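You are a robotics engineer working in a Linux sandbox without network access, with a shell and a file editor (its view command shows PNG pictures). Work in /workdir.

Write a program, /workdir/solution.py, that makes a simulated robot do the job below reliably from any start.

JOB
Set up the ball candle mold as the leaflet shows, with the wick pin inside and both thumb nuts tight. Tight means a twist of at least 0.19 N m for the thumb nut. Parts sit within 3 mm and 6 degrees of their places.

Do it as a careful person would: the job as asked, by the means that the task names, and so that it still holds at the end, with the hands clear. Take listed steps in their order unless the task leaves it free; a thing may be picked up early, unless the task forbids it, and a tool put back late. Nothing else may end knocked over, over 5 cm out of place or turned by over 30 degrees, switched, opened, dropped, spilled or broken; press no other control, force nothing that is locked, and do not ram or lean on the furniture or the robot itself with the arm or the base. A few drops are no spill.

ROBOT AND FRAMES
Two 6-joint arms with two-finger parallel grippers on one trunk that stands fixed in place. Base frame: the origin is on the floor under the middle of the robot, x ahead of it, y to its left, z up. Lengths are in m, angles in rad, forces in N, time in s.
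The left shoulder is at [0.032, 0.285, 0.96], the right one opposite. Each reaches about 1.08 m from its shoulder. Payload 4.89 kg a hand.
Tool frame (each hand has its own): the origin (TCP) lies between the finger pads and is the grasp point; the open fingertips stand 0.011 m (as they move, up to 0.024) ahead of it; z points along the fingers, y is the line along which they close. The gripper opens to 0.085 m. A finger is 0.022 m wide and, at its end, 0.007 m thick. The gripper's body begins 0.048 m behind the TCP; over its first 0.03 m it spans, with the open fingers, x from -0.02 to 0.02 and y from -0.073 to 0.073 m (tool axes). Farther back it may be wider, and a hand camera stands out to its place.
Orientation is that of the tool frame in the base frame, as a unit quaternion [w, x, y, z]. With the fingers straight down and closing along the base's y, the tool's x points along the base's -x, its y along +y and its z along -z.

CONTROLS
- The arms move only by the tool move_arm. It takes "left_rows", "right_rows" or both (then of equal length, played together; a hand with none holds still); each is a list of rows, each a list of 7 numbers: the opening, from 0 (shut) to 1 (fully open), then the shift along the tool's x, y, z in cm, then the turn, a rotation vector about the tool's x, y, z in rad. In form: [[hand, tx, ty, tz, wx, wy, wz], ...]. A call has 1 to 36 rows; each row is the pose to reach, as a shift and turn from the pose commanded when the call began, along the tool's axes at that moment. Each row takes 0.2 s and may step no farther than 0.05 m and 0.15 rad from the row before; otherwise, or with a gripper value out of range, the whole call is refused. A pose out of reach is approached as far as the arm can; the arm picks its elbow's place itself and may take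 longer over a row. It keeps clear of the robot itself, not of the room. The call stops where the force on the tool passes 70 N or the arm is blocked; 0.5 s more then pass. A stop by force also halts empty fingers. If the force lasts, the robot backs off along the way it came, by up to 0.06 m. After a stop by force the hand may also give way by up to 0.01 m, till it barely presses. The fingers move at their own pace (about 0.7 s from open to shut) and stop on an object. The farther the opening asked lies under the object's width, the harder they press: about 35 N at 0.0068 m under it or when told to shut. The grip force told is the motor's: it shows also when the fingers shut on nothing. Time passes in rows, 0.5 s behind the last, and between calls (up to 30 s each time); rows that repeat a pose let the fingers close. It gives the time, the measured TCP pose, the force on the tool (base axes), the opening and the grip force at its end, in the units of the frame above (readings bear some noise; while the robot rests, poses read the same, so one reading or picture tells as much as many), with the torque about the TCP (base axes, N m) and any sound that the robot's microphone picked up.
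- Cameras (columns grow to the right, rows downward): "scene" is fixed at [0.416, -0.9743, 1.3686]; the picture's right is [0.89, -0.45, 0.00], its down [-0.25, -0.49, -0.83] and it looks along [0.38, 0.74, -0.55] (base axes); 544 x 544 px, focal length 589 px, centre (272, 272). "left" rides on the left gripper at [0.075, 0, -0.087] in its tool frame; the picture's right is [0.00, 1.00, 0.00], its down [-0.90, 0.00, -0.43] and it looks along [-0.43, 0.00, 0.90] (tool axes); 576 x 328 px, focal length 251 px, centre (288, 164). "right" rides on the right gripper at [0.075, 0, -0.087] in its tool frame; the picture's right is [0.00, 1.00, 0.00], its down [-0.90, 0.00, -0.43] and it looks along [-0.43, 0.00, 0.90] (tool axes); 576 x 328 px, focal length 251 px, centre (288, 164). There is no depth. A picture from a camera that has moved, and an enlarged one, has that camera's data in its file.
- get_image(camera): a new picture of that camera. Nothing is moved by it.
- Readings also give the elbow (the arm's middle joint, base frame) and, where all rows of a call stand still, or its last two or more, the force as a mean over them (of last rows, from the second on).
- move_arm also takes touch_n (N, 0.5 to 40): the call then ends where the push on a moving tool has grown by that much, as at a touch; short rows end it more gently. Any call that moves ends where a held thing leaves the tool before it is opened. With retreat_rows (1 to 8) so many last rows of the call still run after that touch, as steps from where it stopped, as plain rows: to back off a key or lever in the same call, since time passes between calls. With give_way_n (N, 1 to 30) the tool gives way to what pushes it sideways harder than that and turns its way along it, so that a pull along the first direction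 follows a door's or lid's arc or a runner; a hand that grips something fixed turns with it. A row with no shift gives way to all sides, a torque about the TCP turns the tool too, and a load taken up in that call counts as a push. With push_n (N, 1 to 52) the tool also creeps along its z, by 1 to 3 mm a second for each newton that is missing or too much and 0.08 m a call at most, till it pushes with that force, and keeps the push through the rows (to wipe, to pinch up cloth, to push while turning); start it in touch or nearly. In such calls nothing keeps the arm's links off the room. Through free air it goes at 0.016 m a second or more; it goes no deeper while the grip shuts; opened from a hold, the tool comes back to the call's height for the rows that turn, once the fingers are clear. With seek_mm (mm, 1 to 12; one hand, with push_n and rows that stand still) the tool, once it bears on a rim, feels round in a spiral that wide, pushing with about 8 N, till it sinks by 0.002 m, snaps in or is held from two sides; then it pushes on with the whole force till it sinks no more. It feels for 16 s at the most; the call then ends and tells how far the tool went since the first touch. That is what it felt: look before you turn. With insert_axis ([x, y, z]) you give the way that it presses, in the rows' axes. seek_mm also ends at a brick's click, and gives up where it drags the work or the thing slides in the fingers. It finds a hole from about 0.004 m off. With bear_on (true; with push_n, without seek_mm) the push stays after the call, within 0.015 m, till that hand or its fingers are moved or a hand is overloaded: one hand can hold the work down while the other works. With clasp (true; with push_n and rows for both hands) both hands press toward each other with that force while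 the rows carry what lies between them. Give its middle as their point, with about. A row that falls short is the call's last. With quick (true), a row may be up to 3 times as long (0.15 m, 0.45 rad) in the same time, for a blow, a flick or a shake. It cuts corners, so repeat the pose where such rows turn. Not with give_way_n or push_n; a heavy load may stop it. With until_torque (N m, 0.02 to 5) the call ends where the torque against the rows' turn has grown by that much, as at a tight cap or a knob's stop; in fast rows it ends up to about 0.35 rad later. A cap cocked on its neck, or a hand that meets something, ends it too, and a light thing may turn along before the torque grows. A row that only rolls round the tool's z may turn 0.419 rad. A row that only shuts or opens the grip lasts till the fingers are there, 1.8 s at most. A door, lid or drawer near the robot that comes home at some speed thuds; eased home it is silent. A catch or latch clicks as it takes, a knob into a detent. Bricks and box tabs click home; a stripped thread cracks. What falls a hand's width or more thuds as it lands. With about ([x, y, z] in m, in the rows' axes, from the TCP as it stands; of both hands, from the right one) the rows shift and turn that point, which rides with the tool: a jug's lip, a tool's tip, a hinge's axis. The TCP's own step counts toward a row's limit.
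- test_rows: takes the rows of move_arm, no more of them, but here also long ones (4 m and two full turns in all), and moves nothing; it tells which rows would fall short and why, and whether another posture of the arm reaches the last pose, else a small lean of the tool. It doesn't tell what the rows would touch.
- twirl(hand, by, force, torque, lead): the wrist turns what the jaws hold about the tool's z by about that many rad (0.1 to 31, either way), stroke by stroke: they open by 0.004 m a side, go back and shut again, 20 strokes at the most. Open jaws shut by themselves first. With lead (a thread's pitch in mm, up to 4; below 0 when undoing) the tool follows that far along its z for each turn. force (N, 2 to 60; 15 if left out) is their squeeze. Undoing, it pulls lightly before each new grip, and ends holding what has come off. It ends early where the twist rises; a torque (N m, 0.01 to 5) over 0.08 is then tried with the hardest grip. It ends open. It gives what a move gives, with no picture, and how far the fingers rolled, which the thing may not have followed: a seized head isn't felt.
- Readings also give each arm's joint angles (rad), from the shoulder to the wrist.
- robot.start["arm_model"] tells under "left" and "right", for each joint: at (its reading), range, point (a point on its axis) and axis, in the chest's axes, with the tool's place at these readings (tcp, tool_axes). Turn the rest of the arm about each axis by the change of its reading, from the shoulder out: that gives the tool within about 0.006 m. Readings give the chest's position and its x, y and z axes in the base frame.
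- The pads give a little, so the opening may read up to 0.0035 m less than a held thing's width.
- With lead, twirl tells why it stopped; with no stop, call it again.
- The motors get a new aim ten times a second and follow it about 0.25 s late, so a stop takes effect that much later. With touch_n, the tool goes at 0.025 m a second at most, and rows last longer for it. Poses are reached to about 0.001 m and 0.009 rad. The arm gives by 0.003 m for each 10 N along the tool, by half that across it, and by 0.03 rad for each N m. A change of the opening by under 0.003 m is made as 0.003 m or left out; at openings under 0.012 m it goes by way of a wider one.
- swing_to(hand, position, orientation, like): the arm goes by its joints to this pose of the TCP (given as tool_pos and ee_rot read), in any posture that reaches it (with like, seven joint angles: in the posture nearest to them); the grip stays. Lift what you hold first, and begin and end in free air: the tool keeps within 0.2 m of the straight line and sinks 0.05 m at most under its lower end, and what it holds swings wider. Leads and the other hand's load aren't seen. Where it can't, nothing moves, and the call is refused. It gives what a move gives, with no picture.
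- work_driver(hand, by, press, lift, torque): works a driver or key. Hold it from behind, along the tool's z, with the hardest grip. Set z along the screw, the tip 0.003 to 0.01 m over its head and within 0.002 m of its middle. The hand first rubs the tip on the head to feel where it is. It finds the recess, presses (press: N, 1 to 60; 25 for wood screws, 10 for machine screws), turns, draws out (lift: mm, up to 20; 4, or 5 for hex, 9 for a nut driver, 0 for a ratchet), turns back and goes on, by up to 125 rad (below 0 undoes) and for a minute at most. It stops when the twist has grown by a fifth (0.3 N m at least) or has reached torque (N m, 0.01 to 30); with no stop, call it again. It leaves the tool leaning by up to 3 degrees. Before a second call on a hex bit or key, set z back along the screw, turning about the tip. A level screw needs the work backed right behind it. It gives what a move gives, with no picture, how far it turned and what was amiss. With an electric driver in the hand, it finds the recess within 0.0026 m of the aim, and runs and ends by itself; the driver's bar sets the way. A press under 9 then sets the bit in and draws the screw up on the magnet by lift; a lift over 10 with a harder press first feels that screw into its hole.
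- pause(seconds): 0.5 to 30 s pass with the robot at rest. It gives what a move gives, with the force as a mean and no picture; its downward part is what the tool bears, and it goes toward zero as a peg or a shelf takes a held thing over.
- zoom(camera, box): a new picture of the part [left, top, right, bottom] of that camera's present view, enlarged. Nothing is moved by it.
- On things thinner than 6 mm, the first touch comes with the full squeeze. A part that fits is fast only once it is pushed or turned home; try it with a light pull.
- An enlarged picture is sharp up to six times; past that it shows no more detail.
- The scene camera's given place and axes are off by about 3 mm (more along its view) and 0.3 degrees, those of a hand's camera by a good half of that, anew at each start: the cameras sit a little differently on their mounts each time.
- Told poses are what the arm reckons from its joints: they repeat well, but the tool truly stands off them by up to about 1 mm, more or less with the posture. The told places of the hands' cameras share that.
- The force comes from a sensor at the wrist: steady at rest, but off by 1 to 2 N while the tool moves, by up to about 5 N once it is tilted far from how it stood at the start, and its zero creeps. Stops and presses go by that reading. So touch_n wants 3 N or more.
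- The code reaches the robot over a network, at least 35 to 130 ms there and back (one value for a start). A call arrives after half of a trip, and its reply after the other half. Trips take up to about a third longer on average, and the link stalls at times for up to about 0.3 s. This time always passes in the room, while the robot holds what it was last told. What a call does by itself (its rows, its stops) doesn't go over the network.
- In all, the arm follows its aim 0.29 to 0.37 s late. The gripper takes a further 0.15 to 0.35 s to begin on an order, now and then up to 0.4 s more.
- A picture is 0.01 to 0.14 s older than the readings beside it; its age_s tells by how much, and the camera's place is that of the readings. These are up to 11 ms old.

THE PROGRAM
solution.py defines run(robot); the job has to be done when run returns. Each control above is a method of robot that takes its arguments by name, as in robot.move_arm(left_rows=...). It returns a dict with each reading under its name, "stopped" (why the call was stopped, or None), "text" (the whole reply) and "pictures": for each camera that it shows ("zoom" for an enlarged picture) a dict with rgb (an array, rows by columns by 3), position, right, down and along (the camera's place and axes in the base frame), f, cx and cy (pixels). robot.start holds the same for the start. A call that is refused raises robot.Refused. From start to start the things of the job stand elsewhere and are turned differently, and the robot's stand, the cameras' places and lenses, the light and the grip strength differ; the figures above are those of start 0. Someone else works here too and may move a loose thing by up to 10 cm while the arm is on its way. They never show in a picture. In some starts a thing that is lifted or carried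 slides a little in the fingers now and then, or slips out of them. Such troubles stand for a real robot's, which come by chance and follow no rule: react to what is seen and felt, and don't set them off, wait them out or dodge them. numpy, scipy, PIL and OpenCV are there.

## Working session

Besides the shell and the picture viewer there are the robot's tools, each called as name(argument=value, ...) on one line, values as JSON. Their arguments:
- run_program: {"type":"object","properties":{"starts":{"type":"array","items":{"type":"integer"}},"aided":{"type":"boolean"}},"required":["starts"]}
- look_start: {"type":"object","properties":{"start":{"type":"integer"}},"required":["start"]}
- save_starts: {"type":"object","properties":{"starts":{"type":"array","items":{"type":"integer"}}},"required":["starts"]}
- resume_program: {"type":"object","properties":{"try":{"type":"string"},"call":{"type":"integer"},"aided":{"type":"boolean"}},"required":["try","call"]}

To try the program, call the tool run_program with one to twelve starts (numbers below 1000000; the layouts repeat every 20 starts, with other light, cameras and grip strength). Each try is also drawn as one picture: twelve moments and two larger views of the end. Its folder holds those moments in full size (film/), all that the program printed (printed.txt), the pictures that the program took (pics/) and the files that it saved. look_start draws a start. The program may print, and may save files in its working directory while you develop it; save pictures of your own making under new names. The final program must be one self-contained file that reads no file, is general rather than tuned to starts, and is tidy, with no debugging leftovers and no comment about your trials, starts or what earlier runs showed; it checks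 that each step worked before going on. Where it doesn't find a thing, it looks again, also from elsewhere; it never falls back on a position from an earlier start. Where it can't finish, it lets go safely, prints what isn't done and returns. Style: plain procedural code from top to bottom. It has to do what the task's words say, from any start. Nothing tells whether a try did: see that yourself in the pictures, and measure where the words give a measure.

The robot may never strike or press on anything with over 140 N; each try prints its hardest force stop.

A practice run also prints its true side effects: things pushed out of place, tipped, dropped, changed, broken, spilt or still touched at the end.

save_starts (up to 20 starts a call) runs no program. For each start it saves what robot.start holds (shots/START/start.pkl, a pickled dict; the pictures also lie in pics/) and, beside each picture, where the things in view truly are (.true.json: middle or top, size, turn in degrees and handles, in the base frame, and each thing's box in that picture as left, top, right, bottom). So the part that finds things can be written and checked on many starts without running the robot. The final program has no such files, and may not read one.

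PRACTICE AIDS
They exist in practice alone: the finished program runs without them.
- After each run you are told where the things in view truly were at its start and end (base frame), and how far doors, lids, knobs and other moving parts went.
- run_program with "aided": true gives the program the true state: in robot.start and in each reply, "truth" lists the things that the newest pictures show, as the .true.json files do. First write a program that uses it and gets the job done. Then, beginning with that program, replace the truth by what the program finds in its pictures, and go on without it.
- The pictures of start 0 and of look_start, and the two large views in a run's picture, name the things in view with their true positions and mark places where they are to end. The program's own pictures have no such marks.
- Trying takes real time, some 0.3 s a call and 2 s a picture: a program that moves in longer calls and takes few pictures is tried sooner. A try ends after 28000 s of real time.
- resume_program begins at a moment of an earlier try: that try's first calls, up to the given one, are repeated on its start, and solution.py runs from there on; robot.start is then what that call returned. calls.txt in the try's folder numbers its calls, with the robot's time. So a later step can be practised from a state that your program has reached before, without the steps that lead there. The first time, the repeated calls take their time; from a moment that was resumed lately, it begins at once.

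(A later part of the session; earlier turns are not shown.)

```bash
cd /workdir; cat src/d_arms.py src/e_sight.py
```

```text
# ---------------------------------------------------------------- what the arms can reach

def posture(hand, tools):
    """For tool poses: how far the arm is stretched, how far its last joint is rolled, and points along
    the wrist's housing, from the hand to the forearm."""
    shoulder, way = np.array([0.06, 0.42 * SIDES[hand], 0.96]), tools[..., :3, 2]
    wrist = tools[..., :3, 3] - 0.242 * way
    x, y, _ = np.moveaxis(wrist - shoulder, -1, 0)
    heading = np.arctan2(y, x) + SIDES[hand] * np.arcsin(0.1333 / np.hypot(x, y))
    across = np.stack([-np.sin(heading), np.cos(heading), 0 * heading], -1)
    link = unit(np.cross(across, way))
    housing = np.stack([wrist] + [wrist + 0.0997 * link + offset * SIDES[hand] * across for offset in (0, 0.07, 0.1333)], -2)
    roll = np.arctan2(-(link * tools[..., :3, 1]).sum(-1), (link * tools[..., :3, 0]).sum(-1))
    return np.linalg.norm(housing[..., -1, :] - shoulder, axis=-1), roll, housing


def room_gap(points):
    """How far points are from the bench, the wall, the leaning leaflet and the next table with its things."""
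    x, y, z = np.moveaxis(points, -1, 0)
    before = 0.44 * (z - BENCH) - 0.9 * (x - 0.715)
    blocks = [[y + 0.303, np.abs(before + 0.032) - 0.032, z - 1.005], [y + 0.335, before, z - 1.005],
              [0.28 - y, z - 0.8], [0.4 - y, 0.72 - x, z - 1.02]]
    return np.minimum.reduce([z - BENCH, WALL - x] + [np.linalg.norm(np.maximum(sides, 0), axis=0) for sides in blocks])


def hand_balls(hand, tools, width):
    """Centres and radii of balls that cover the fingertips' corners, knuckles, camera, body and wrist."""
    out = width / 2 + 0.007
    balls = np.array([(x, y, fingertip(width) - 0.002, 0) for x in (-0.011, 0.011) for y in (-out, out)]
                     + [(0, y, -0.07, 0.022) for y in (-0.05, 0.05)]
                     + [(0.08, 0, -0.1, 0.028), (-0.04, 0, -0.1, 0.024), (0, 0, -0.13, 0.043)])
    centres = balls[:, :3] @ np.swapaxes(tools[..., :3, :3], -1, -2) + tools[..., None, :3, 3]
    return np.concatenate([centres, posture(hand, tools)[2]], -2), np.append(balls[:, 3], [0.046, 0.05, 0.05, 0.05])


def strain(hand, tools, width, reach=0.808):
    """How awkward the tool poses are for the arm: infinite out of reach or against the room or the other hand."""
    stretch, roll, _ = posture(hand, tools)
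    centres, radii = hand_balls(hand, tools, width)
    gaps = room_gap(centres) - radii
    other = "left" if hand == "right" else "right"
    nearest = cKDTree(hand_balls(other, ARMS[other].tool, OPEN)[0]).query(centres[..., 8:11, :])[0].min(-1)
    cost = (np.maximum(stretch - 0.76, 0) / 0.05) ** 2 + 0.03 * roll ** 2 + np.exp(-gaps[..., 4:].min(-1).clip(0) / 0.006)
    return np.where((stretch < reach) & (np.abs(roll) < 2.95) & (gaps.min(-1) > 0) & (nearest > 0.11), cost, np.inf)


def skins(without=()):
    """Points all over the known things."""
    return np.vstack([[[0, 0, 0]]] + [to_base(place, SHAPES[name].skin) for name, place in THINGS.items()
                                      if name not in without])


def collides(tool, width, points, margin):
    return in_hand(to_frame(tool, points), width, margin).any()


# ---------------------------------------------------------------- moving the arms

def note(reply):
    """Keeps the arms' readings."""
    for hand, arm in ARMS.items():
        if hand + "_ee_rot" in reply:
            turn = Rotation.from_quat(np.roll(reply[hand + "_ee_rot"], -1)).as_rotvec()
            arm.tool, arm.width = pose(arm.offset + reply[hand + "_tool_pos"], turn), reply[hand + "_opening"]
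    return reply


def follow(robot, hand, path, step=0.04, **options):
    """Moves the tool through the poses, with the fingers as last asked. Tells whether something stopped it."""
    arm = ARMS[hand]
    poses = [arm.tool]
    for end in path:
        start = poses[-1]
        shift, turn = end[:3, 3] - start[:3, 3], turn_between(start, end)
        count = int(max(np.linalg.norm(shift) / step, np.linalg.norm(turn) / 0.135)) + 1
        poses += [moved(start, shift * k / count, turn * k / count) for k in range(1, count + 1)]
    for first in range(0, len(poses) - 1, 20):
        rows = [[arm.opening / OPEN, *(100 * local[:3, 3]), *turn_between(np.eye(4), local)]
                for local in np.linalg.inv(poses[first]) @ np.array(poses[first + 1:first + 21])]
        stopped = note(robot.move_arm(**{hand + "_rows": np.round(rows, 5).tolist()}, **options))["stopped"]
        if arm.load and (arm.width < arm.opening + 0.0015 or "left the tool" in (stopped or "")):
            name, arm.load = arm.load, None
            THINGS[name] = arm.tool @ arm.held
            raise Setback(f"the {name} has slipped out of the fingers")
        if stopped:
            return True
    return False


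def set_fingers(robot, hand, opening):
    ARMS[hand].opening = opening
    follow(robot, hand, [ARMS[hand].tool])


def settle(robot, hand, target):
    """Brings the tool to a near pose within half a millimetre, unless it meets something on the way, and tells
    whether it did. Tiny tilts free joints that stick."""
    arm = ARMS[hand]
    if follow(robot, hand, [target], 0.005, touch_n=6):
        return False
    for attempt in range(6):
        shift, turn = target[:3, 3] - arm.tool[:3, 3], turn_between(arm.tool, target)
        if np.linalg.norm(shift * [1, 1, 0.3]) < (0.5 + 0.05 * attempt) * MM and np.linalg.norm(turn) < 0.009:
            break
        follow(robot, hand, [moved(arm.tool, 0.7 * shift, 0.5 * turn + RNG.uniform(-0.003, 0.003, 3) * [1, 1, 0])])
    return True


def glide(hand, start, end, bulge):
    """Tool poses from one to the other, bulging out on the way, with the last joint rolling the way it can."""
    rolls = posture(hand, np.array([start, end]))[1]
    swing = abs(rolls[1] - rolls[0]) + np.linalg.norm(end[:3, 2] - start[:3, 2])
    share = np.linspace(0, 1, int(max(apart(start, end)[0] / 0.015, swing / 0.1)) + 3)[:, None]
    tools = pose(start[:3, 3] + share * (end - start)[:3, 3] + np.sin(np.pi * share) * bulge)
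    way = unit(start[:3, 2] + share * (end - start)[:3, 2])
    side = unit(np.cross(way, [-1, 0, 0]))
    tools[:, :3, :3] = np.stack([np.cross(side, way), side, way], -1)
    return tools @ spin(rolls[0] + share[:, 0] * (rolls[1] - rolls[0]) - posture(hand, tools)[1])


def load_passes(load, path, things):
    """Whether the load (points in the tool's frame) stays over the bench all along the path, and clear of the room
    and the things."""
    spots = load @ np.swapaxes(path[:, :3, :3], 1, 2) + path[:, None, :3, 3]
    gaps = np.minimum(room_gap(spots).min(1), spots[..., 0].mean(1) - BENCH_FRONT - 0.012)
    return spots[..., 2].min() > BENCH + 0.008 and gaps.min() > min(0.008, gaps[0] - MM, gaps[-1] - MM) \
        and all(np.isinf(things.query(points, distance_upper_bound=0.009)[0]).all() for points in spots)


def way_across(hand, start, end, width, name=None, held=None):
    """The shortest clear path from straight above one tool pose to straight above another, for an empty hand or
    one that holds the named part like that; None where there is none."""
    points = skins([name])
    things = cKDTree(points)
    bulges = np.array([(0, 0, 0), (-0.03, 0, 0), (-0.06, 0, 0), (0, 0.04, 0), (0, -0.04, 0), (-0.04, 0.08, 0),
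                       (0, 0, 0.03), (-0.04, 0, 0.06)])
    ways = [(rise, bulge) for rise in np.arange(0, 0.24, 0.008) for bulge in bulges]
    for rise, bulge in sorted(ways, key=lambda way: way[0] + np.linalg.norm(way[1])):
        height = min(start[2, 3], end[2, 3]) + rise
        path = glide(hand, *[moved(tool, UP * max(0, height - tool[2, 3])) for tool in (start, end)], bulge)
        if np.isfinite(strain(hand, path[1:], width, 0.816)).all() \
                and (not name or load_passes(to_base(held, SHAPES[name].skin), path, things)) \
                and not any(collides(tool, width, points, 0.007) for tool in path):
            return path
    return None


def travel(robot, hand, end, opening):
    """Takes the empty hand up, across and down to the pose, and its fingers to that opening on the way."""
    arm = ARMS[hand]
    path = way_across(hand, arm.tool, end, opening)
    if path is None:
        raise Setback("there is no clear way for the hand")
    if path[0, 2, 3] > arm.tool[2, 3] + 0.002:
        follow(robot, hand, path[:1], 0.01)
    arm.opening = opening
    if follow(robot, hand, path[1:]) or apart(arm.tool, path[-1])[0] > 0.01:
        raise Setback("the hand has not arrived")
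    if apart(path[-1], end)[0] > MM:
        follow(robot, hand, [end], 0.01)


def home(hand):
    """Where a hand waits: clear of the bench, with all of it in view."""
    return moved(pointing((0.68, 0.22 * SIDES[hand], 1.07), 0, 0.32), turn=(-0.4 * SIDES[hand], 0, 0))


def at_home(hand):
    distance, angle = apart(ARMS[hand].tool, home(hand))
    return distance < 0.01 and angle < 0.05


def go_home(robot, hand):
    if not at_home(hand):
        travel(robot, hand, home(hand), OPEN)


# ---------------------------------------------------------------- keeping track of the things

def camera_of(picture):
    return np.vstack([np.column_stack([picture[key] for key in ("right", "down", "along", "position")]), [0, 0, 0, 1]])


def look(robot, hand, points):
    """An enlarged view of the points and a little round them from that hand's camera."""
    arm = ARMS[hand]
    lens = SimpleNamespace(camera=arm.tool @ arm.lens, f=arm.f, centre=arm.frame / 2)
    pixels = project(lens, points[:, None] + 0.012 * np.vstack([np.eye(3), -np.eye(3)])).reshape(-1, 2)
    low, high = np.clip([pixels.min(0), pixels.max(0)], 0, arm.frame)
    box = arm.frame * max(((high - low) / arm.frame).max(), 1 / 6)
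    corner = np.clip((low + high - box) / 2, 0, arm.frame - box)
    picture = robot.zoom(camera=hand, box=np.append(corner, corner + box).round(1).tolist())["pictures"]["zoom"]
    camera = moved(camera_of(picture) @ arm.mount, arm.offset + arm.home_offset * at_home(hand))
    return make_view(picture, camera, [(other.tool, other.width) for other in ARMS.values()])


def look_at(robot, names):
    """Views of those things from both hands."""
    points = skins([name for name in THINGS if name not in names])[1::10]
    return [look(robot, hand, points) for hand in ARMS]


def region_corners(region):
    return np.array([(x, y, BENCH + 0.02) for x, _ in region for _, y in region])


def look_from_home(robot):
    HOME_VIEWS.update({region: [look(robot, hand, region_corners(region)) for hand in ARMS] for region in REGIONS})


def home_views(name, region):
    """The newest views of a half of the bench, marked with what has changed since the thing was last seen."""
    if name not in SIGHTINGS:
        return HOME_VIEWS[region]
    earlier, place = SIGHTINGS[name]
    return [with_changes(*pair, to_base(place, SHAPES[name].skin)) for pair in zip(HOME_VIEWS[region], earlier[region])]


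def is_sure(name):
    """Whether a thing shows plainly in the newest views."""
    return name in SIGHTINGS and SIGHTINGS[name][0][REGIONS[0]] is HOME_VIEWS[REGIONS[0]]


def others_than(name):
    return [(SHAPES[other], place) for other, place in THINGS.items() if other != name]


def refine(views, name, guess, slack=0.003, is_base=False):
    """The score and the pose of a thing that lies about as guessed. One that may as well stand upright does. The
    stand, the board and a part that serves as a base can only have slid."""
    model, others, results = SHAPES[name], others_than(name), []
    slides, swing = is_base or name not in PARTS, min(1.3 * slack / model.size, 0.15)
    if tilt_of(guess) < 0.2 or slides:
        upright = pose(guess[:3, 3]) @ spin(np.arctan2(guess[1, 0], guess[0, 0]))
        if slides:
            upright[2, 3] = seat(name)[2, 3] if name in PARTS else BENCH
        play = [slack, slack, 1e-5 if slides else slack, 1e-4, 1e-4, swing]
        place, score = fit(views, model, upright, play, others)
        results.append((score, place))
    if not slides:
        place, score = fit(views, model, guess, [slack] * 3 + [swing] * 3, others)
        results.append((score * (0.92 if tilt_of(place) < 0.2 else 1), place))
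    return best_of([(score * plausibility(views, model, place, others), place) for score, place in results])


def confirm(robot, name, guess):
    """The score and the pose of a thing that may lie about as guessed, from enlarged views of that place."""
    return refine([look(robot, hand, to_base(guess, SHAPES[name].skin[:100])) for hand in ARMS], name, guess)


def tilts_to_try(name):
    """The tilts at which a thing is sought, round by round: upright, at rest on its side, then anyhow."""
    model = SHAPES[name]
    if name not in PARTS:
        return [[0], [], [], []]
    tilts = np.arange(0.3, np.pi, 0.3) if model.is_round else np.arange(0.2, np.pi, 0.2)
    return [[0], model.rests, tilts[:11 if model.is_round else 4], tilts[11 if model.is_round else 4:]]


def best_of(finds):
    return max(finds, key=lambda find: find[0], default=(0, None))


def seek(robot, best):
    """Searches the views from home for things. Takes and updates, for each, the best (score, pose) so far."""
    for stage in range(4):
        for name in best:
            model, tilts, others = SHAPES[name], tilts_to_try(name)[stage], others_than(name)
            if best[name][0] >= (SURE if stage < 3 else FAIR) or len(tilts) == 0:
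                continue
            views = {region: home_views(name, region) for region in REGIONS}
            found = [find for region in REGIONS for find in search(views[region], model, region, tilts, others)]
            for score, place in sorted(found, key=lambda find: -find[0])[:3]:
                if best[name][0] < SURE and score > 0.2:
                    score, place = confirm(robot, name, place)
                    score *= is_new(sum(views.values(), []), model, place, others)
                    best[name] = best_of([best[name], (score, place)])
            if best[name][0] >= SURE:
                THINGS[name] = best[name][1]


def update(robot, names):
    """Finds those things again, where they were or else anywhere; one that isn't found is forgotten. The stand
    may be half hidden by parts not yet found."""
    best = dict.fromkeys(names, (0, None))
    for name in [name for name in names if name in THINGS]:
        score, place = refine(sum(HOME_VIEWS.values(), []), name, THINGS[name])
        if score < SURE:
            score, place = confirm(robot, name, THINGS[name])
        best[name] = (score * (1.2 if apart(THINGS[name], place)[0] < 0.003 else 1), place)
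    for name, (score, place) in best.items():
        THINGS[name] = place
        if score < SURE:
            del THINGS[name]
    seek(robot, best)
    for name, (score, place) in best.items():
        if score > (0.7 if name == "stand" else 1) * FAIR:
            THINGS[name] = place
        if score >= SURE:
            SIGHTINGS[name] = dict(HOME_VIEWS), place


def look_closer(robot, name):
    """Seeks a thing in views from several sides above it: where it seems to be, then over each half of the bench."""
    model, regions = SHAPES[name], list(REGIONS)
    if name in THINGS:
        middle = to_base(THINGS.pop(name), model.middle)[:2]
        regions.insert(0, (middle - 0.03, middle + 0.03))
    for region in regions:
        x, y = np.clip(np.mean(region, 0), (0.77, -0.2), (0.86, 0.18))
        hand, half = ("left", REGIONS[0]) if y > -0.04 else ("right", REGIONS[1])
        corners = region_corners(np.add(region, [[-model.size / 2], [model.size / 2]]))
        views, best = list(home_views(name, half)), (0, None)
        for heading in (-1.1, 0, 1.1):
            for back in (0, 0.02, 0.04, 0.08):
                outlook = pointing((x - 0.03 * abs(heading) - back, y - 0.03 * heading, 0.97), heading, 0.1)
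                if way_across(hand, ARMS[hand].tool, outlook, OPEN) is not None:
                    travel(robot, hand, outlook, OPEN)
                    views.append(look(robot, hand, corners))
                    break
        go_home(robot, hand)
        for tilts in tilts_to_try(name):
            if best[0] < SURE and len(tilts):
                best = best_of([best, *search(views, model, region, tilts, others_than(name))])
        if best[0] > 0.8 * FAIR:
            THINGS[name] = best_of([best, refine(views[2:] or views, name, best[1])])[1]
            return
    raise Setback(f"the {name} is nowhere to be seen")


def seat(name):
    """Where a part belongs on the stand as it now stands."""
    along_stand, height, _, base = SEATS[name]
    stand = THINGS["stand"]
    centre = np.append(THINGS.get(base, stand)[:2, 3], BENCH + height)
    return pose(centre, turn_between(np.eye(4), stand)) @ pose((along_stand, 0, 0))


def nearest_alike(name, place, goal):
    """Of the poses that look the same as the goal, the one nearest to the part's."""
    local = goal[:3, :3].T @ place[:3, :3]
    angle = np.arctan2(local[1, 0] - local[0, 1], local[0, 0] + local[1, 1])
    return goal @ spin(angle if SHAPES[name].is_round else np.pi * np.round(angle / np.pi))


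def squared(name, place):
    """The same pose, but for a round part with its y axis level, so that level fingers can shut on it."""
    return place @ spin(np.arctan2(place[2, 1], place[2, 0]) * SHAPES[name].is_round)


def is_seated(name, above):
    """Whether a part sits in its seat, or at most so far above it. A nut may have run down its stud."""
    if name not in THINGS or SEATS[name][3] not in THINGS:
        return False
    goal = nearest_alike(name, THINGS[name], seat(name))
    x, y, z = to_frame(goal, THINGS[name][:3, 3])
    return np.hypot(x, y) < 0.003 and -0.003 - 0.006 * (name in NUTS) < z < above and apart(goal, THINGS[name])[1] < 0.1


def is_covered(name, seated):
    """Whether a seated part is shut in by one that came after it, so that it can neither move nor be seen well."""
    cover = {"lower half": "gasket", "wick pin": "dome", "gasket": "dome", "dome": NUTS[0]}.get(name)
    return name in seated and cover in THINGS and apart(THINGS[cover], seat(cover))[0] < 0.02


def pin_stands(robot):
    """Whether the wick pin's tip shows over the dome's neck."""
    model, place, others = SHAPES["wick pin"], seat("wick pin"), others_than("wick pin")
    views = [look(robot, hand, to_base(place, np.outer([0.08, 0.105], UP))) for hand in ARMS]
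    return fit(views, model, place, [MM, MM, MM, 0.03, 0.03, 1e-4], others, place)[1] > 0.14


def move_with_stand(seated):
    for name in seated:
        THINGS[name] = moved(seat(name), UP * (THINGS[name] - seat(name))[2, 3] * (name in NUTS))


def update_stand(robot, seated):
    before = THINGS.get("stand", spin(np.pi / 2))
    update(robot, ["stand"])
    try:
        if "stand" not in THINGS:
            look_closer(robot, "stand")
    finally:
        THINGS["stand"] = nearest_alike("stand", before, THINGS.get("stand", before))
    move_with_stand(seated)


def survey(robot, seated, tight):
    """Looks over the bench from home. Takes the parts that were last seen seated, and gives those that are."""
    look_from_home(robot)
    update_stand(robot, seated)
    update(robot, [name for name in EASIEST_FIRST if name not in seated])
    update_stand(robot, seated)
    fast = [name for name in seated if name in tight or is_covered(name, seated)]
    if "wick pin" in fast and not set(seated) & set(NUTS) and not pin_stands(robot):
        fast.remove("wick pin")
    update(robot, [name for name in seated if name not in fast])
    return [name for name in PARTS if name in fast or is_seated(name, 0.006 if name == "wick pin" else 0.0035)]


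def calibrate(robot):
    """Finds the stand, and from views all round it how each camera sits and how the hands' frames differ."""
    look_from_home(robot)
    update_stand(robot, [])
    places, mounts = {}, {}
    for hand in ARMS:
        views = []
        for heading in (-0.9, 0, 0.9):
            travel(robot, hand, pointing((0.8, -0.03, 0.93), heading * SIDES[hand], 0), OPEN)
            views.append(look(robot, hand, skins()[1::10]))
        go_home(robot, hand)
        mounts[hand], places[hand], score = fit_mount(views, SHAPES["stand"], THINGS["stand"])
        if score < SURE:
            raise Setback("the views of the stand do not agree")
    stand = moved(places["right"], (places["left"] - places["right"])[:3, 3] / 2)
    for hand, arm in ARMS.items():
        arm.mount, arm.offset = mounts[hand], (stand - places[hand])[:3, 3]
        arm.tool = moved(arm.tool, arm.offset)
    for arm, view in zip(ARMS.values(), look_at(robot, ["stand"])):
        arm.home_offset = (stand - refine([view], "stand", stand)[1])[:3, 3]
    THINGS["stand"] = stand
```

```bash
cd /workdir; cat src/f_plan.py; sed -n 55,90p src/c_vision.py
```

```text
# ---------------------------------------------------------------- choosing how to hold a part and where to take it

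def pinch(frame, headings, width, opening, depth, extra=0):
    """A way to grip a part: the fingers come along the z axis of that frame on it, at one of the headings and
    with that opening, till their tips are so deep past it, and shut on that width. Extra counts against it."""
    return SimpleNamespace(frame=frame, point=frame[:3, 3], headings=headings, width=width, opening=opening,
                           depth=depth, extra=extra)


def grips(name):
    all_round, across = np.arange(24) * np.pi / 12, np.array([0, np.pi])
    beside_ears = np.add.outer(across, np.radians([-50, -35, -18, 0, 18, 35, 50])).ravel()
    flange = pose(UP * {"lower half": 0.032, "dome": 0.002}.get(name, 0.0015))
    ears = [flange @ pose((x, 0, 0)) for x in (-0.054, 0.054)]
    rim = [flange @ spin(angle) @ pose((0, 0.0335, 0)) for angle in beside_ears[[0, 2, 4, 6, 7, 9, 11, 13]]]
    thin = name == "gasket"
    edges = [pinch(at, across, 0.02, 0.034, 0.004, 0 if thin else 4) for at in ears] \
        + [pinch(at, across, 0.011 if thin else 0.013, 0.025, 0.004, 1.5 if thin else 4) for at in rim]
    faces = [pinch(at @ pose(turn=(-np.pi / 2, 0, 0)), across, 0.004, 0.02, 0.0005, 5) for at in rim] \
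        + [pinch(at @ pose(turn=(np.pi / 2, 0, 0)), across, 0.004, 0.02, 0.002, 5) for at in ears]
    if name == "lower half":
        return [pinch(flange, beside_ears, 0.078, OPEN, 0.009), pinch(pose(UP * 0.004), all_round, 0.034, 0.05, 0.003),
                *edges, *faces]
    if name == "dome":
        return [pinch(pose(UP * 0.038), all_round, 0.024, 0.04, 0.006), pinch(flange, beside_ears, 0.078, OPEN, 0.004, 2),
                *edges[:2], *faces]
    if name == "wick pin":
        return [pinch(pose(UP * z), all_round, 0.003, 0.025, 0.01, extra) for z, extra in ((0.065, 0), (0.04, 0.5), (0.09, 1))]
    if name == "cup":
        walls = [spin(angle) @ pose((0, 0.0214, 0.032)) for angle in all_round]
        return [pinch(pose(UP * 0.03), all_round, 0.048, 0.062, 0.009),
                pinch(pose(UP * 0.004), all_round, 0.0166, 0.03, 0.003, 2),
                *[pinch(at, across, 0.0052, 0.016, 0.002, 5) for at in walls]]
    if name in NUTS:
        return [pinch(pose(UP * 0.021), all_round, 0.025, 0.04, 0.0055),
                pinch(pose(UP * 0.004), all_round, 0.014, 0.028, 0.003, 2),
                pinch(pose(UP * 0.013, (np.pi / 2, 0, 0)), across, 0.026, 0.04, 0.003, 2)]
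    return edges + faces


def narrowed(grip):
    """The same grip with the fingers barely open, for a tight place."""
    return pinch(grip.frame, grip.headings, grip.width, max(grip.width + 0.007, 0.013), grip.depth, grip.extra + 1.5)


def grasps(grip, place):
    """Tool poses for that grip on a part at that place, and their costs. Some are raised, or hold it at the
    pads' edges, to keep off what lies near."""
    leans = np.append([0, 0.13, 0.26], np.arange(0.42, np.pi, 0.177))
    heading, lean, rise, aside = (values.ravel() for values in np.meshgrid(
        grip.headings, np.append(leans, -leans[1:]), np.array([0, 1.5, 3, 4.5, 6.5, 8.5, 10.5, 12.5]) * MM,
        [0, -0.007, 0.007]))
    tools = place @ grip.frame @ pointing((0, 0, 0), heading, lean) @ pose(UP * (grip.depth - fingertip(grip.width)))
    shift = rise[:, None] * tools[:, 2, :3] * [1, 0, 1] + np.outer(aside, [1, 0, 0])
    overlap = grip.depth + shift[:, 2]
    good = (tools[:, 2, 2] < -STEEP) & (np.abs(shift[:, 0]) < 0.0095) & (overlap > -0.6 * MM)
    cost = grip.extra + 2 * np.minimum(lean ** 2, 1) + 200 * rise + 300 * np.abs(aside) + np.exp(-overlap / MM)
    tools = tools[good] @ pose(shift[good])
    return tools, cost[good] + missed(tools) + RNG.uniform(0, 0.1, len(tools))


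def missed(tools):
    """What counts against tool poses for being like those that have failed."""
    scale = np.array([1, 1, 1, 60])
    return sum(2.5 * np.exp(-((tools - miss) ** 2 * scale ** 2).sum((-1, -2))) for miss in MISSES)


def hand_fits(tool, grip, part, around, back=UP):
    """Whether the hand can come over the part from that direction, and shut on it, without touching anything else."""
    way_in = [back * out + UP * rise for out, rise in ((0, 0.0015), (0.008, 0), (0.016, 0), (0.025, 0), (0.025, 0.015),
                                                       (0.025, 0.035))]
    return not (collides(moved(tool, UP * 1.5 * MM), grip.width, around, 1.5 * MM)
                or collides(tool, grip.width + 0.004, part, 0)
                or any(collides(moved(tool, shift), grip.opening, points, 1.5 * MM)
                       for shift in way_in for points in (part, around)))


def holds(name):
    """The ways in which either hand can reach a part, easiest first. It comes from above or along its fingers."""
    place, options = THINGS[name], []
    top = to_base(place, SHAPES[name].skin)[:, 2].max()
    for hand, grip in itertools.product(ARMS, grips(name) + [narrowed(grip) for grip in grips(name)]):
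        tools, costs = grasps(grip, place)
        costs = costs + strain(hand, tools, grip.opening)
        tools, costs = tools[np.isfinite(costs)], costs[np.isfinite(costs)]
        rises = np.maximum(top + fingertip(grip.width) - tools[:, 2:3, 3] - 0.005, 0.005)
        for extra, backs in ((0, np.tile(UP, (len(tools), 1))), (1.5, -tools[:, :3, 2])):
            lifts = 0.025 * backs + UP * rises
            totals = costs + extra + strain(hand, moved(tools, lifts), grip.opening, 0.815)
            options += [SimpleNamespace(cost=totals[k], hand=hand, grip=grip, tool=tools[k], back=backs[k],
                                        lift=lifts[k], fits=None) for k in np.flatnonzero(np.isfinite(totals))]
    return sorted(options, key=lambda option: option.cost)


def plan(name, options, goals, goal_costs, height, riders=(), to_turn=False):
    """The easiest of those ways to take a part to one of the goals, coming from that height over it, or None.
    With riders it is slid together with them; a part that is to be turned there is held along its axis."""
    place, skin = THINGS[name], SHAPES[name].skin
    around, staying, ways = skins([name]), skins([name, *riders]), []
    around = around[np.linalg.norm(around - place[:3, 3], axis=1) < 0.25]
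    for option in options:
        if len(ways) > 5 and option.cost + goal_costs.min() > min(way.cost for way in ways) + 0.5:
            break
        hand, grip, held = option.hand, option.grip, np.linalg.inv(option.tool) @ place
        usable = goals[:, 2, :3] @ held[2, :3] < -(0.9995 if to_turn else STEEP)
        if not usable.any() or to_turn and abs(held[0, 3]) > 0.002:
            continue
        if option.fits is None:
            option.fits = hand_fits(option.tool, grip, to_base(place, skin), around, option.back)
        if not option.fits:
            continue
        places, ends = goals[usable], goals[usable] @ np.linalg.inv(held)
        totals = option.cost + goal_costs[usable] + strain(hand, ends, grip.opening) \
            + strain(hand, moved(ends, UP * height), grip.width, 0.813)
        if to_turn:
            totals[np.abs(posture(hand, ends)[1] + 0.6) > 1.2] = np.inf
        for k in np.argsort(totals)[:min(12, np.isfinite(totals).sum())]:
            if hand_fits(ends[k], grip, to_base(places[k], skin), staying):
                ways.append(SimpleNamespace(**{**vars(option), "cost": totals[k]}, held=held, goal=places[k],
                                            end=moved(ends[k], UP * height)))
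                break
    for way in sorted(ways, key=lambda way: way.cost)[:25]:
        can_come = way_across(way.hand, home(way.hand), moved(way.tool, way.lift), way.grip.opening) is not None
        if can_come and (riders or not height
                         or way_across(way.hand, way.tool, way.end, way.grip.width, name, way.held) is not None):
            return way
    return None


def free_room(points, without):
    """How far, seen from above, points are from the bench's borders and from the known things."""
    free = np.pad(np.ones((146, 270), bool), 1)

    def cells(spots):
        index = np.int32((spots[..., :2] - [BENCH_FRONT, -0.3]) / 0.002).clip(0, np.array(free.shape) - 1)
        return index[..., 0], index[..., 1]

    free[cells(skins(without))] = False
    return 0.002 * ndimage.distance_transform_edt(free)[cells(points)]


def free_spots(name, turns):
    """Poses on the free bench for a part turned in each of those ways, and what speaks against each. The right
    hand should reach them well, and some of them the left one too. What may roll keeps well off the front edge."""
    model, goals, costs = SHAPES[name], [], []
    grid = np.mgrid[BENCH_FRONT + 0.03:WALL - 0.06:0.01, -0.26:0.22:0.01].reshape(2, -1).T
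    left, right = (posture(hand, pointing(np.insert(grid, 2, 0.81, 1), 0, 0))[0] for hand in SIDES)
    awkward = 3 * np.linalg.norm(grid - [0.78, -0.03], axis=1) + 150 * np.maximum(right - 0.785, 0) \
        + 80 * np.maximum(grid[:, 1] - 0.04, 0) * (name in NUTS)
    for turn in turns:
        points = to_base(turn, model.skin - model.middle)
        room = free_room(grid[:, None] + points[:150, :2], [name]).min(1)
        cost = awkward + 0.03 / (room + MM) + RNG.uniform(0, 0.3, len(grid))
        cost[(room < 0.008) | (grid[:, 0] < BENCH_FRONT + 0.05 * (tilt_of(turn) > 0.1))] = np.inf
        for k in {*np.argsort(cost)[:3], *np.argsort(cost + 100 * np.maximum(left - 0.79, 0))[:3]}:
            goals.append(pose([*grid[k], BENCH - points[:, 2].min()]) @ turn @ pose(-model.middle))
            costs.append(cost[k])
    return np.array(goals), np.array(costs)


def righted(place, tilt):
    """The turns, at all headings, that a part has once it is tipped up the shortest way till that tilt is left."""
    turn, headings = pose(turn=turn_between(np.eye(4), place)), spin(np.arange(24) * np.pi / 12)
    axes = headings[::3, :3, 0] if tilt_of(place) > 2.9 else [unit(np.cross(place[:3, 2], UP))]
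    return np.vstack([headings @ pose(turn=axis * (tilt_of(place) - tilt)) @ turn for axis in axes])


def plan_on_bench(name, options):
    """A way to put a part on the free bench so that it is easier to take: upright, or so nearly that it rights
    itself; else on its side with its top toward the robot; else, from upside down, on its side anyhow; else,
    from a tight place, as it lies. None where there is no way."""
    place, model = THINGS[name], SHAPES[name]
    tilt, side = tilt_of(place), model.rests[0] if model.rests else 0
    choices = [righted(place, 0), righted(place, model.topples / 2), righted(place, model.topples * 0.75)]
    if tilt > model.topples:
        lying = [righted(place, side + more) for more in (0, 0.3)[:1 + (tilt > side + 0.5)]]
        choices += [turns[turns[:, 0, 2] < -0.8 * np.hypot(*turns[:, :2, 2].T)] for turns in lying]
        choices += lying * (tilt > side + 0.5) + [righted(place, tilt)]
    for turns in choices:
        goals, costs = free_spots(name, turns)
        way = plan(name, options, moved(goals, UP * release_gap(name)), costs, 0.02)
        if way:
            return way
    return None


def slide_costs(name, shifts):
    """What speaks against sliding a part by each of the shifts: things in its way, and little room at the end."""
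    points, around, costs = to_base(THINGS[name], SHAPES[name].skin[:300]), skins([name]), []
    tall = cKDTree(np.vstack([[[0, 0]], around[around[:, 2] > points[:, 2].min() + 0.003, :2]]))
    for shift in shifts:
        swept = np.vstack([points + UP * 1.5 * MM + share * shift for share in np.linspace(0.1, 1, 8)])
        rubbing = sum(in_core(model, to_frame(at, swept)).mean() for model, at in others_than(name))
        x, y, _ = points.mean(0) + shift
        outside = np.maximum([x - WALL + 0.1, BENCH_FRONT + 0.05 - x, -0.22 - y, y - 0.2], 0).sum()
        costs.append(300 * rubbing + 150 * outside - 100 * min(tall.query((points + shift)[:, :2])[0].mean(), 0.05))
    return costs


def plan_nudge(name):
    """A way to bring a part into the open with the shut fingertips, pushing from behind or dragging from on top.
    None where there is none."""
    points, around = to_base(THINGS[name], SHAPES[name].skin), skins([name])
    middle, low, top = points.mean(0), points[:, 2].min(), points[:, 2].max()
    heading, lean = (values.ravel() for values in np.meshgrid(np.arange(12) * np.pi / 6, [0, 0.3, -0.3, 0.6, -0.6]))
    tips = pointing(np.outer(0.011 * np.abs(np.sin(lean)), UP), heading, lean) @ pose(-UP * fingertip(0))
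    ways, options = spin(np.arange(16) * np.pi / 8)[:, :3, 0], []
    for way, cost in zip(ways, slide_costs(name, 0.03 * ways)):
        side = np.cross(way, UP)
        back = ((middle - points[np.abs((points - middle) @ side) < 0.008]) @ way).max(initial=0)
        starts = [((middle - (back + gap) * way + offset * side) * [1, 1, 0] + UP * z, abs(gap), 300 * abs(offset))
                  for gap, offset in ((0.01, 0), (0.015, 0), (-0.025, 0), (0.012, 0.01), (0.012, -0.01))
                  for z in (low + MM, (low + top) / 2)]
        starts += [(point + UP * MM, 0, 2) for point in points[points[:, 2] > top - MM][:4]]
        for (start, gap, extra), hand in itertools.product(starts, ARMS):
            tools, shift = moved(tips, start), (0.03 + gap) * way
            costs = cost + extra + lean ** 2 + missed(tools) + RNG.uniform(0, 0.3, len(tools)) \
                + sum(strain(hand, moved(tools, step), 0) for step in (0 * UP, shift, UP * 0.04))
            options += [(costs[k], hand, tools[k], shift, gap == 0) for k in np.flatnonzero(np.isfinite(costs))]
    around = around[np.linalg.norm(around - middle, axis=1) < 0.25]
    for _, hand, tool, shift, on_top in sorted(options, key=lambda option: option[0]):
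        if hand_fits(tool, SimpleNamespace(width=0, opening=0), points, around) \
                and not any(collides(moved(tool, UP * 1.5 * MM + share * shift), 0, around, MM) for share in (0.3, 0.6, 1)) \
                and way_across(hand, home(hand), moved(tool, UP * 0.04), 0) is not None:
            return hand, tool, shift, on_top
    return None


def release_gap(name):
    """The thin gasket is let go from a little above its place, since the fingertips reach below it."""
    return 0.005 * (name == "gasket")


def coming_height(name):
    """From how high over its seat a part is lowered."""
    _, height, entry, _ = SEATS[name]
    return (PIN_TIP - height if name in ("gasket", "dome", "cup") else entry) + 0.01


def plan_to_seat(name, options):
    turns = spin(np.arange(24) * np.pi / 12 if SHAPES[name].is_round else np.array([0, np.pi]))
    goals = moved(seat(name), UP * release_gap(name)) @ turns
    return plan(name, options, goals, np.zeros(len(goals)), coming_height(name), to_turn=name in NUTS)


def stud_excess(stands):
    """By how much the studs lie too far off for the right hand to work on them upright, or too near the wall."""
    studs = (stands[..., None, :, :] @ pose([(STUD, 0, 0.105), (-STUD, 0, 0.105)]))[..., :3, 3]
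    return np.maximum(posture("right", pointing(studs, 0, 0))[0] - 0.806, studs[..., 0] - WALL + 0.104).max(-1)


def plan_stand_move(handle, riders):
    """The least slide of the stand, held by that part, that brings both studs well within reach, or None."""
    stand = THINGS["stand"]
    x, y, angle = np.mgrid[-0.14:0.001:0.004, -0.08:0.081:0.004, -0.9:0.91:0.05].reshape(3, -1)
    stands = moved(stand, np.column_stack([x, y, 0 * x]), np.outer(angle, UP))
    border = along(level(oblong(-75, 75, -45, 45), 0), 10)[0] * MM
    room = free_room(border @ np.swapaxes(stands[:, :3, :3], 1, 2) + stands[:, None, :3, 3], ["stand", *riders]).min(1)
    cost = (np.hypot(x, y) / 0.045) ** 4 + (angle / 0.45) ** 4 + 0.002 / (room + MM)
    cost[(room < 0.006) | (stud_excess(stands) > -0.006)] = np.inf
    best = np.argsort(cost)[:5]
    goals = stands[best] @ np.linalg.inv(stand) @ THINGS[handle]
    return plan(handle, holds(handle), goals, cost[best], 0.03, ["stand", *riders])
    hidden, ways = np.zeros(len(points), bool), unit(eye - points)
    steps = np.cumsum(np.linspace(0.6, 2.0, 80))[:, None] * MM
    for model, place in things:
        to_middle = to_base(place, model.middle) - points
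        near = np.flatnonzero(~hidden & (np.linalg.norm(np.cross(to_middle, ways), axis=1) < model.size + 0.01))
        starts, slopes = to_frame(place, points[near]), ways[near] @ place[:3, :3]
        hidden[near] = in_core(model, starts[:, None] + slopes[:, None] * steps).any(1)
    return hidden


def visible(view, points, things):
    pixels, eye = project(view, points), view.camera[:3, 3]
    seen = ((pixels > 3) & (pixels < view.size - 4)).all(1)
    seen[seen] = ~behind(eye, points[seen], things)
    for tool, width in view.hands:
        starts, end = to_frame(tool, points[seen])[:, None], to_frame(tool, eye)
        rays = starts + (end - 0.03 * unit(end - starts) - starts) * np.linspace(0.02, 1, 60)[:, None]
        seen[seen] = ~in_hand(rays, width, 0.5 * MM).any(1)
    return seen


def outline(model, place, eye):
    """Points on the sharp edges and on the outlines of round walls as seen from the eye, each with
    the normal of the plane through the eye that touches the edge there."""
    x, radius, z, way_r, way_z = model.walls.T
    ex, ey, ez = to_frame(place, eye)
    outward = np.cross(model.tangents, UP)
    facing = (outward * ([ex, ey, ez] - model.points)).sum(1) > 0
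    points, tangents = [model.points - outward * (model.rounding * facing)[:, None]], [model.tangents]
    cosine = (radius + way_r / way_z * (ez - z)) / np.hypot(ex - x, ey)
    for side in (-1, 1):
        angle = np.arctan2(ey, ex - x) + side * np.arccos(np.clip(cosine, -1, 1))
        c, s, real = np.cos(angle), np.sin(angle), np.abs(cosine) < 0.95
        points.append(np.column_stack([x + radius * c, radius * s, z])[real])
        tangents.append(np.column_stack([way_r * c, way_r * s, way_z])[real])
    points = to_base(place, np.vstack(points))
```

```bash
cd /workdir; cat src/g_job.py
```

```text
# ---------------------------------------------------------------- handling the parts

def reach_for(robot, name, way):
    """Puts the open fingers round a part, looking at it from just above and again before they shut."""
    hand, arm, grip = way.hand, ARMS[way.hand], way.grip
    arm.grip, arm.held = grip, way.held
    MISSES.append(way.tool)
    travel(robot, hand, moved(way.tool, way.lift), grip.opening)
    before = THINGS[name]
    views = look_at(robot, [name])
    score, THINGS[name] = refine(views, name, before)
    if score < SURE:
        score, THINGS[name] = best_of([(score * 1.1, THINGS[name]), refine(views, name, before, 0.008)])
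    tool = THINGS[name] @ np.linalg.inv(way.held)
    if score < FAIR or apart(before, THINGS[name])[0] > 0.006 or apart(before, THINGS[name])[1] > 0.25:
        raise Setback(f"the {name} is not where it was")
    if not settle(robot, hand, moved(tool, way.back * 0.025)):
        raise Setback(f"the hand has met something over the {name}")
    to_touch = hand_balls(hand, tool, grip.width)[0][:4, 2].min() < BENCH + 0.004 \
        or collides(moved(tool, -UP * MM), grip.width, skins([name]), MM)
    if not follow(robot, hand, [moved(tool, way.back * 0.008)], 0.004, touch_n=5):
        follow(robot, hand, [moved(tool, -way.back * 0.004 * to_touch)], 0.0015, touch_n=4)
    if (arm.tool - tool)[:3, 3] @ way.back > 0.0045:
        raise Setback(f"the fingers have met something on the way to the {name}")
    before = THINGS[name]
    score, THINGS[name] = refine(look_at(robot, [name]), name, before, 0.0015)
    if score < FAIR or apart(before, THINGS[name])[0] > 0.004:
        raise Setback(f"the {name} has moved")
    MISSES.pop()


def take(robot, name, way):
    """Grips a part and checks that the fingers hold it."""
    arm = ARMS[way.hand]
    reach_for(robot, name, way)
    MISSES.append(way.tool)
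    set_fingers(robot, way.hand, max(0, way.grip.width - 0.011))
    if abs(arm.width - way.grip.width) > min(0.004, 0.6 * way.grip.width):
        raise Setback(f"the fingers have not got hold of the {name}")
    MISSES.clear()
    arm.load, arm.held = name, np.linalg.inv(arm.tool) @ THINGS[name]
    arm.held[1, 3] -= to_base(arm.held, way.grip.point)[1]


def release(robot, hand):
    arm = ARMS[hand]
    THINGS[arm.load], arm.load = arm.tool @ arm.held, None
    set_fingers(robot, hand, arm.grip.opening)


def measure_load(robot, hand, bases):
    """Sees how the part now lies in the hand, and where the things are that it is to sit on. Tells whether the part
    could be made out."""
    arm, name = ARMS[hand], ARMS[hand].load
    guess = THINGS[name] = arm.tool @ arm.held
    views = look_at(robot, [name, *bases])
    for base in bases:
        score, place = best_of([refine(views, base, THINGS[base], slack, True) for slack in (0.0015, 0.004)])
        if score > FAIR:
            THINGS[base] = place
        elif base == "stand":
            raise Setback("the stand is not where it was")
    best, pivot = FAIR / 1.1, pose(to_base(guess, arm.grip.point), turn_between(np.eye(4), arm.tool))
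    slips = [(0, 0, 1), (0, 0, 3)] + [(angle, sink, 2) for angle in (0, 0.15, -0.15, 0.3, -0.3, 0.5, -0.5)
                                      for sink in (0.003, 0.01)]
    if name == "wick pin":
        slips += [(angle, sink, 2) for sink in (0.018, 0.026, 0.034, 0.042) for angle in (0, 0.15, -0.15)]
    for angle, sink, scale in slips:
        if best < SURE:
            start = moved(pivot @ pose(turn=(0, angle, 0)) @ np.linalg.inv(pivot) @ guess, -UP * sink)
            slack = scale * np.array([0.002, 0.0005, 0.002, 0.02, 0.06, 0.04])
            place, score = fit(views, SHAPES[name], start, slack, others_than(name), pivot, 60 * scale)
            if score > 1.1 * best:
                best, THINGS[name] = score, place
    arm.held = np.linalg.inv(arm.tool) @ THINGS[name]
    return best > FAIR


def carry(robot, hand, place):
    """Takes the held part to that pose, feeling its way. Where it meets something, it looks how the part now
    lies in the hand and goes on by another way."""
    arm = ARMS[hand]
    for _ in range(4):
        start, end = arm.tool, place @ np.linalg.inv(arm.held)
        path = way_across(hand, start, end, arm.width, arm.load, arm.held)
        if path is None:
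            raise Setback(f"there is no clear way for the {arm.load}")
        if path[0, 2, 3] > start[2, 3] + 0.002 and follow(robot, hand, path[:1], 0.005, touch_n=10):
            raise Setback(f"the {arm.load} is held back")
        if not follow(robot, hand, path[1:], touch_n=6) and settle(robot, hand, end):
            return
        follow(robot, hand, [moved(arm.tool, UP * 0.012)], 0.005, touch_n=10)
        measure_load(robot, hand, [])
    raise Setback(f"the {arm.load} keeps meeting something")


def line_up(robot, hand, goal, height, bases):
    """Brings the held part, by sight, to that height straight over the goal, or with none over its seat. Gives
    the tool's pose with the part down there, or None if it has met something."""
    arm, name = ARMS[hand], ARMS[hand].load
    for _ in range(5):
        if not measure_load(robot, hand, bases):
            raise Setback(f"the {name} cannot be made out in the hand")
        place = nearest_alike(name, THINGS[name], moved(seat(name), UP * release_gap(name)) if goal is None else goal)
        tool = place @ np.linalg.inv(arm.held)
        if not np.isfinite(strain(hand, np.array([tool, moved(tool, UP * height)]), arm.width, 0.816)).all() \
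                or collides(moved(tool, UP * 0.003), arm.width, skins([name]), 0) \
                or name in NUTS and goal is None and tool[2, 2] > -0.99:
            raise Setback(f"the {name} lies badly in the hand")
        distance, angle = apart(THINGS[name], moved(place, UP * height))
        if not settle(robot, hand, moved(tool, UP * height)):
            return None
        if distance < 0.004 and angle < 0.06:
            return tool
    raise Setback(f"the {name} keeps shifting in the hand")


def set_down(robot, hand, goal):
    """Sets the held part down on the bench."""
    carry(robot, hand, moved(goal, UP * 0.02))
    tool = line_up(robot, hand, goal, 0.02, [])
    if tool is None:
        raise Setback(f"the {ARMS[hand].load} has met something over the bench")
    follow(robot, hand, [moved(tool, -UP * 0.004)], 0.0015, touch_n=4)
    release(robot, hand)


def nudge(robot, hand, tool, shift, on_top):
    """Slides a part that cannot be gripped where it lies a little way into the open."""
    MISSES.append(tool)
    travel(robot, hand, moved(tool, UP * 0.04), 0)
    if settle(robot, hand, moved(tool, UP * 0.012)):
        follow(robot, hand, [moved(tool, -UP * (0.008 if on_top else 0.001))], 0.0015, touch_n=4)
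        follow(robot, hand, [moved(ARMS[hand].tool, shift - UP * MM * on_top)], 0.003, touch_n=7)
    go_home(robot, hand)


def start_thread(robot, hand):
    """Turns the held nut on the stud's tip under a light push. Tells whether it then withstands a light pull."""
    arm = ARMS[hand]
    start, axis = arm.tool, pose((arm.tool @ arm.held)[:3, 3])
    turning = axis @ spin(-np.arange(18) * 0.125) @ np.linalg.inv(axis) @ start
    follow(robot, hand, turning[1:], push_n=4)
    height = arm.tool[2, 3]
    follow(robot, hand, [moved(arm.tool, UP * 0.012)], 0.001, touch_n=6)
    if arm.tool[2, 3] < height + 0.007:
        return True
    follow(robot, hand, moved(turning[::-1], UP * 0.012))
    return False


def put_in_seat(robot, hand, goal):
    """Lowers the held part into its seat by touch, and lets go once it is seen or felt to sit there. A part that
    goes over the pin is lined up above the pin first, and taken up there again if it meets something."""
    arm, name = ARMS[hand], ARMS[hand].load
    bases, top, entry = list(dict.fromkeys(["stand", SEATS[name][3]])), coming_height(name), SEATS[name][2] + 0.006
    carry(robot, hand, moved(goal, UP * top))
    height = top
    for attempt in range(6):
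        tool = line_up(robot, hand, None, height, bases)
        if tool is not None and height > entry + 0.01:
            height = entry
            tool = line_up(robot, hand, None, entry, bases) if settle(robot, hand, moved(tool, UP * entry)) else None
        if tool is None:
            height = top
        else:
            if attempt:
                tool = moved(tool, 0.8 * MM * spin(2.4 * attempt)[:3, 0])
                settle(robot, hand, moved(tool, UP * height))
            follow(robot, hand, [moved(tool, -UP * (0.001 if release_gap(name) else 0.004))], 0.0015, touch_n=4)
            if start_thread(robot, hand) if name in NUTS else measure_load(robot, hand, bases) \
                    and is_seated(name, min(0.004, 0.7 * SEATS[name][2]) + release_gap(name)):
                return release(robot, hand)
        rise = goal[2, 3] + height - (arm.tool @ arm.held)[2, 3]
        follow(robot, hand, [moved(arm.tool, UP * max(rise, 0.006))], 0.005, touch_n=15)
    raise Setback(f"the {name} will not go into its seat")


def spare_spot(hand):
    """A free place on the bench for what the hand holds, upright if it nearly is, that the hand can reach."""
    arm, name = ARMS[hand], ARMS[hand].load
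    place = arm.tool @ arm.held
    turns = [nearest_alike(name, place, np.eye(4))] * (tilt_of(place) < 0.6) + [place]
    for turn in turns:
        goals, costs = free_spots(name, spin(np.array([-1, -0.5, 0, 0.5, 1])) @ pose(turn=turn_between(np.eye(4), turn)))
        goals = moved(goals, UP * release_gap(name))
        tools = goals @ np.linalg.inv(arm.held)
        costs = costs + strain(hand, moved(tools, UP * 0.02), arm.grip.opening)
        for k in np.argsort(costs)[:np.isfinite(costs).sum()]:
            if not collides(moved(tools[k], UP * 0.01), arm.grip.opening, skins([name]), 0.003) \
                    and way_across(hand, arm.tool, moved(tools[k], UP * 0.02), arm.width, name, arm.held) is not None:
                return goals[k]
    raise Setback(f"there is no room for the {name}")


def let_go(robot, hand):
    """After a setback: puts down what the hand still holds, on the free bench if it can, and goes home."""
    arm = ARMS[hand]
    if arm.load:
        try:
            measure_load(robot, hand, [])
            carry(robot, hand, moved(spare_spot(hand), UP * 0.02))
            measure_load(robot, hand, [])
        except Setback as why:
            print(f"Setback: {why}")
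    if arm.load:
        THINGS[arm.load], name, arm.load = arm.tool @ arm.held, arm.load, None
        lowest = to_base(THINGS[name], SHAPES[name].skin)[:, 2].min()
        follow(robot, hand, [moved(arm.tool, UP * (BENCH - 0.005 - lowest))], 0.002, touch_n=4)
        THINGS[name] = arm.tool @ arm.held
    if arm.grip and arm.opening < arm.grip.width:
        set_fingers(robot, hand, arm.grip.opening)
    try:
        go_home(robot, hand)
    except Setback:
        above = moved(arm.tool, [-0.03, 0, 0.1])
        follow(robot, hand, glide(hand, above, home(hand), 0), touch_n=15)
        set_fingers(robot, hand, OPEN)


# ---------------------------------------------------------------- the job

def parts_over(name, place):
    """The later parts that lie over a part at that place, or close beside it."""
    points, found = to_base(place, SHAPES[name].skin), []
    for other in [other for other in PARTS[PARTS.index(name) + 1:] if other in THINGS]:
        skin = to_base(THINGS[other], SHAPES[other].skin)
        distance, nearest = cKDTree(points[:, :2]).query(skin[:, :2])
        if ((distance < 0.004) & (skin[:, 2] > points[nearest, 2])).any():
            found.append(other)
    return found


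def make_sure_of(robot, name):
    if not is_sure(name) or tilt_of(THINGS[name]) > 0.15:
        look_closer(robot, name)
    THINGS[name] = squared(name, THINGS[name])


def move_part(robot, name):
    """Takes a part to its seat, or, where that can't be done as it lies, to a better place on the bench. Later
    parts that lie on it or on its seat are set aside first. One that cannot be gripped is nudged."""
    in_way = parts_over(name, seat(name))
    if not in_way:
        make_sure_of(robot, name)
        in_way = parts_over(name, THINGS[name])
    if in_way:
        name = in_way[-1]
        make_sure_of(robot, name)
    options = holds(name)
    to_seat = None if in_way else plan_to_seat(name, options)
    way = to_seat or plan_on_bench(name, options)
    keeps_failing = len(MISSES) % 4 == 3 and tilt_of(THINGS[name]) > 0.15
    push = (keeps_failing or not way) and plan_nudge(name)
    if push:
        nudge(robot, *push)
    elif way:
        take(robot, name, way)
        (put_in_seat if to_seat else set_down)(robot, way.hand, way.goal)
        go_home(robot, way.hand)
    else:
        raise Setback(f"there is no way to take the {name}")


def slide_stand(robot, seated):
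    """Slides the stand nearer, holding it by the lower half or the dome, if its studs are hard to reach."""
    handle = "dome" if "dome" in seated else "lower half" if seated == ["lower half"] else None
    way = handle and stud_excess(THINGS["stand"]) > 0 and plan_stand_move(handle, seated)
    if not way:
        return False
    arm = ARMS[way.hand]
    take(robot, handle, way)
    arm.load, start, end = None, arm.tool, way.goal @ np.linalg.inv(arm.held)
    shift, turn = (end - start)[:3, 3] * [1, 1, 0], turn_between(start, end) * UP
    play = 0.003 * unit(shift), 0.02 * unit(turn)
    follow(robot, way.hand, [moved(start, shift + play[0], turn + play[1])], 0.003, touch_n=25)
    set_fingers(robot, way.hand, way.grip.opening)
    stand = arm.tool @ np.linalg.inv(start) @ THINGS["stand"]
    THINGS["stand"] = pose(np.append(stand[:2, 3], BENCH), turn_between(np.eye(4), stand) * UP)
    move_with_stand(seated)
    go_home(robot, way.hand)
    return True


def tighten(robot, name):
    """Turns a nut till it takes the twist. Tells whether it did so at once, being tight already."""
    way = plan(name, holds(name), THINGS[name][None], np.zeros(1), 0, to_turn=True)
    if not way:
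        raise Setback(f"the {name} cannot be reached")
    reach_for(robot, name, way)
    rolled = 0
    for _ in range(4):
        reply = note(robot.twirl(hand=way.hand, by=18, lead=1.0, torque=TWIST))
        rolled += abs(reply["fingers rolled"])
        if reply["stopped"]:
            break
    THINGS[name] = moved(THINGS[name], -UP * min(rolled / (2 * np.pi) * MM, THINGS[name][2, 3] - BENCH - 0.055))
    go_home(robot, way.hand)
    is_tight = "torque asked for" in (reply["stopped"] or "") and rolled < 2
    if is_tight and THINGS[name][2, 3] > BENCH + 0.0575:
        raise Setback(f"the {name} has seized before it is down")
    return is_tight


def run(robot):
    THINGS.clear()
    SIGHTINGS.clear()
    MISSES.clear()
    SHAPES.update(make_shapes())
    for hand in SIDES:
        ARMS[hand] = SimpleNamespace(offset=np.zeros(3), home_offset=np.zeros(3), mount=np.eye(4), opening=OPEN,
                                     load=None, grip=None)
    note(robot.start)
    for hand, arm in ARMS.items():
        picture = robot.start["pictures"][hand]
        arm.lens, arm.f = np.linalg.inv(arm.tool) @ camera_of(picture), picture["f"]
        arm.frame = np.array(picture["rgb"].shape[1::-1], float)
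    calibrated, seated, loose, setbacks = False, [], list(NUTS), []
    for _ in range(60):
        try:
            for hand in ARMS:
                go_home(robot, hand)
            if not calibrated:
                calibrate(robot)
                calibrated = True
            seated = survey(robot, seated, [name for name in NUTS if name not in loose])
            missing = [name for name in PARTS if name not in seated]
            if loose and slide_stand(robot, seated):
                continue
            if loose and missing in ([], ["cup"]):
                loose = loose[1:] + ([] if tighten(robot, loose[0]) else loose[:1])
            elif missing:
                move_part(robot, missing[0])
            else:
                print("The mold is set up.")
                return
        except (Setback, robot.Refused) as why:
            print(f"Setback: {why}")
            setbacks.append(str(why))
            for hand in ARMS:
                let_go(robot, hand)
        if len(MISSES) > 15 or setbacks and setbacks.count(setbacks[-1]) > 8:
            break
    print("Not done:", ", ".join([f"placing the {name}" for name in PARTS if name not in seated]
                                 + [f"tightening the {name}" for name in loose]))
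```

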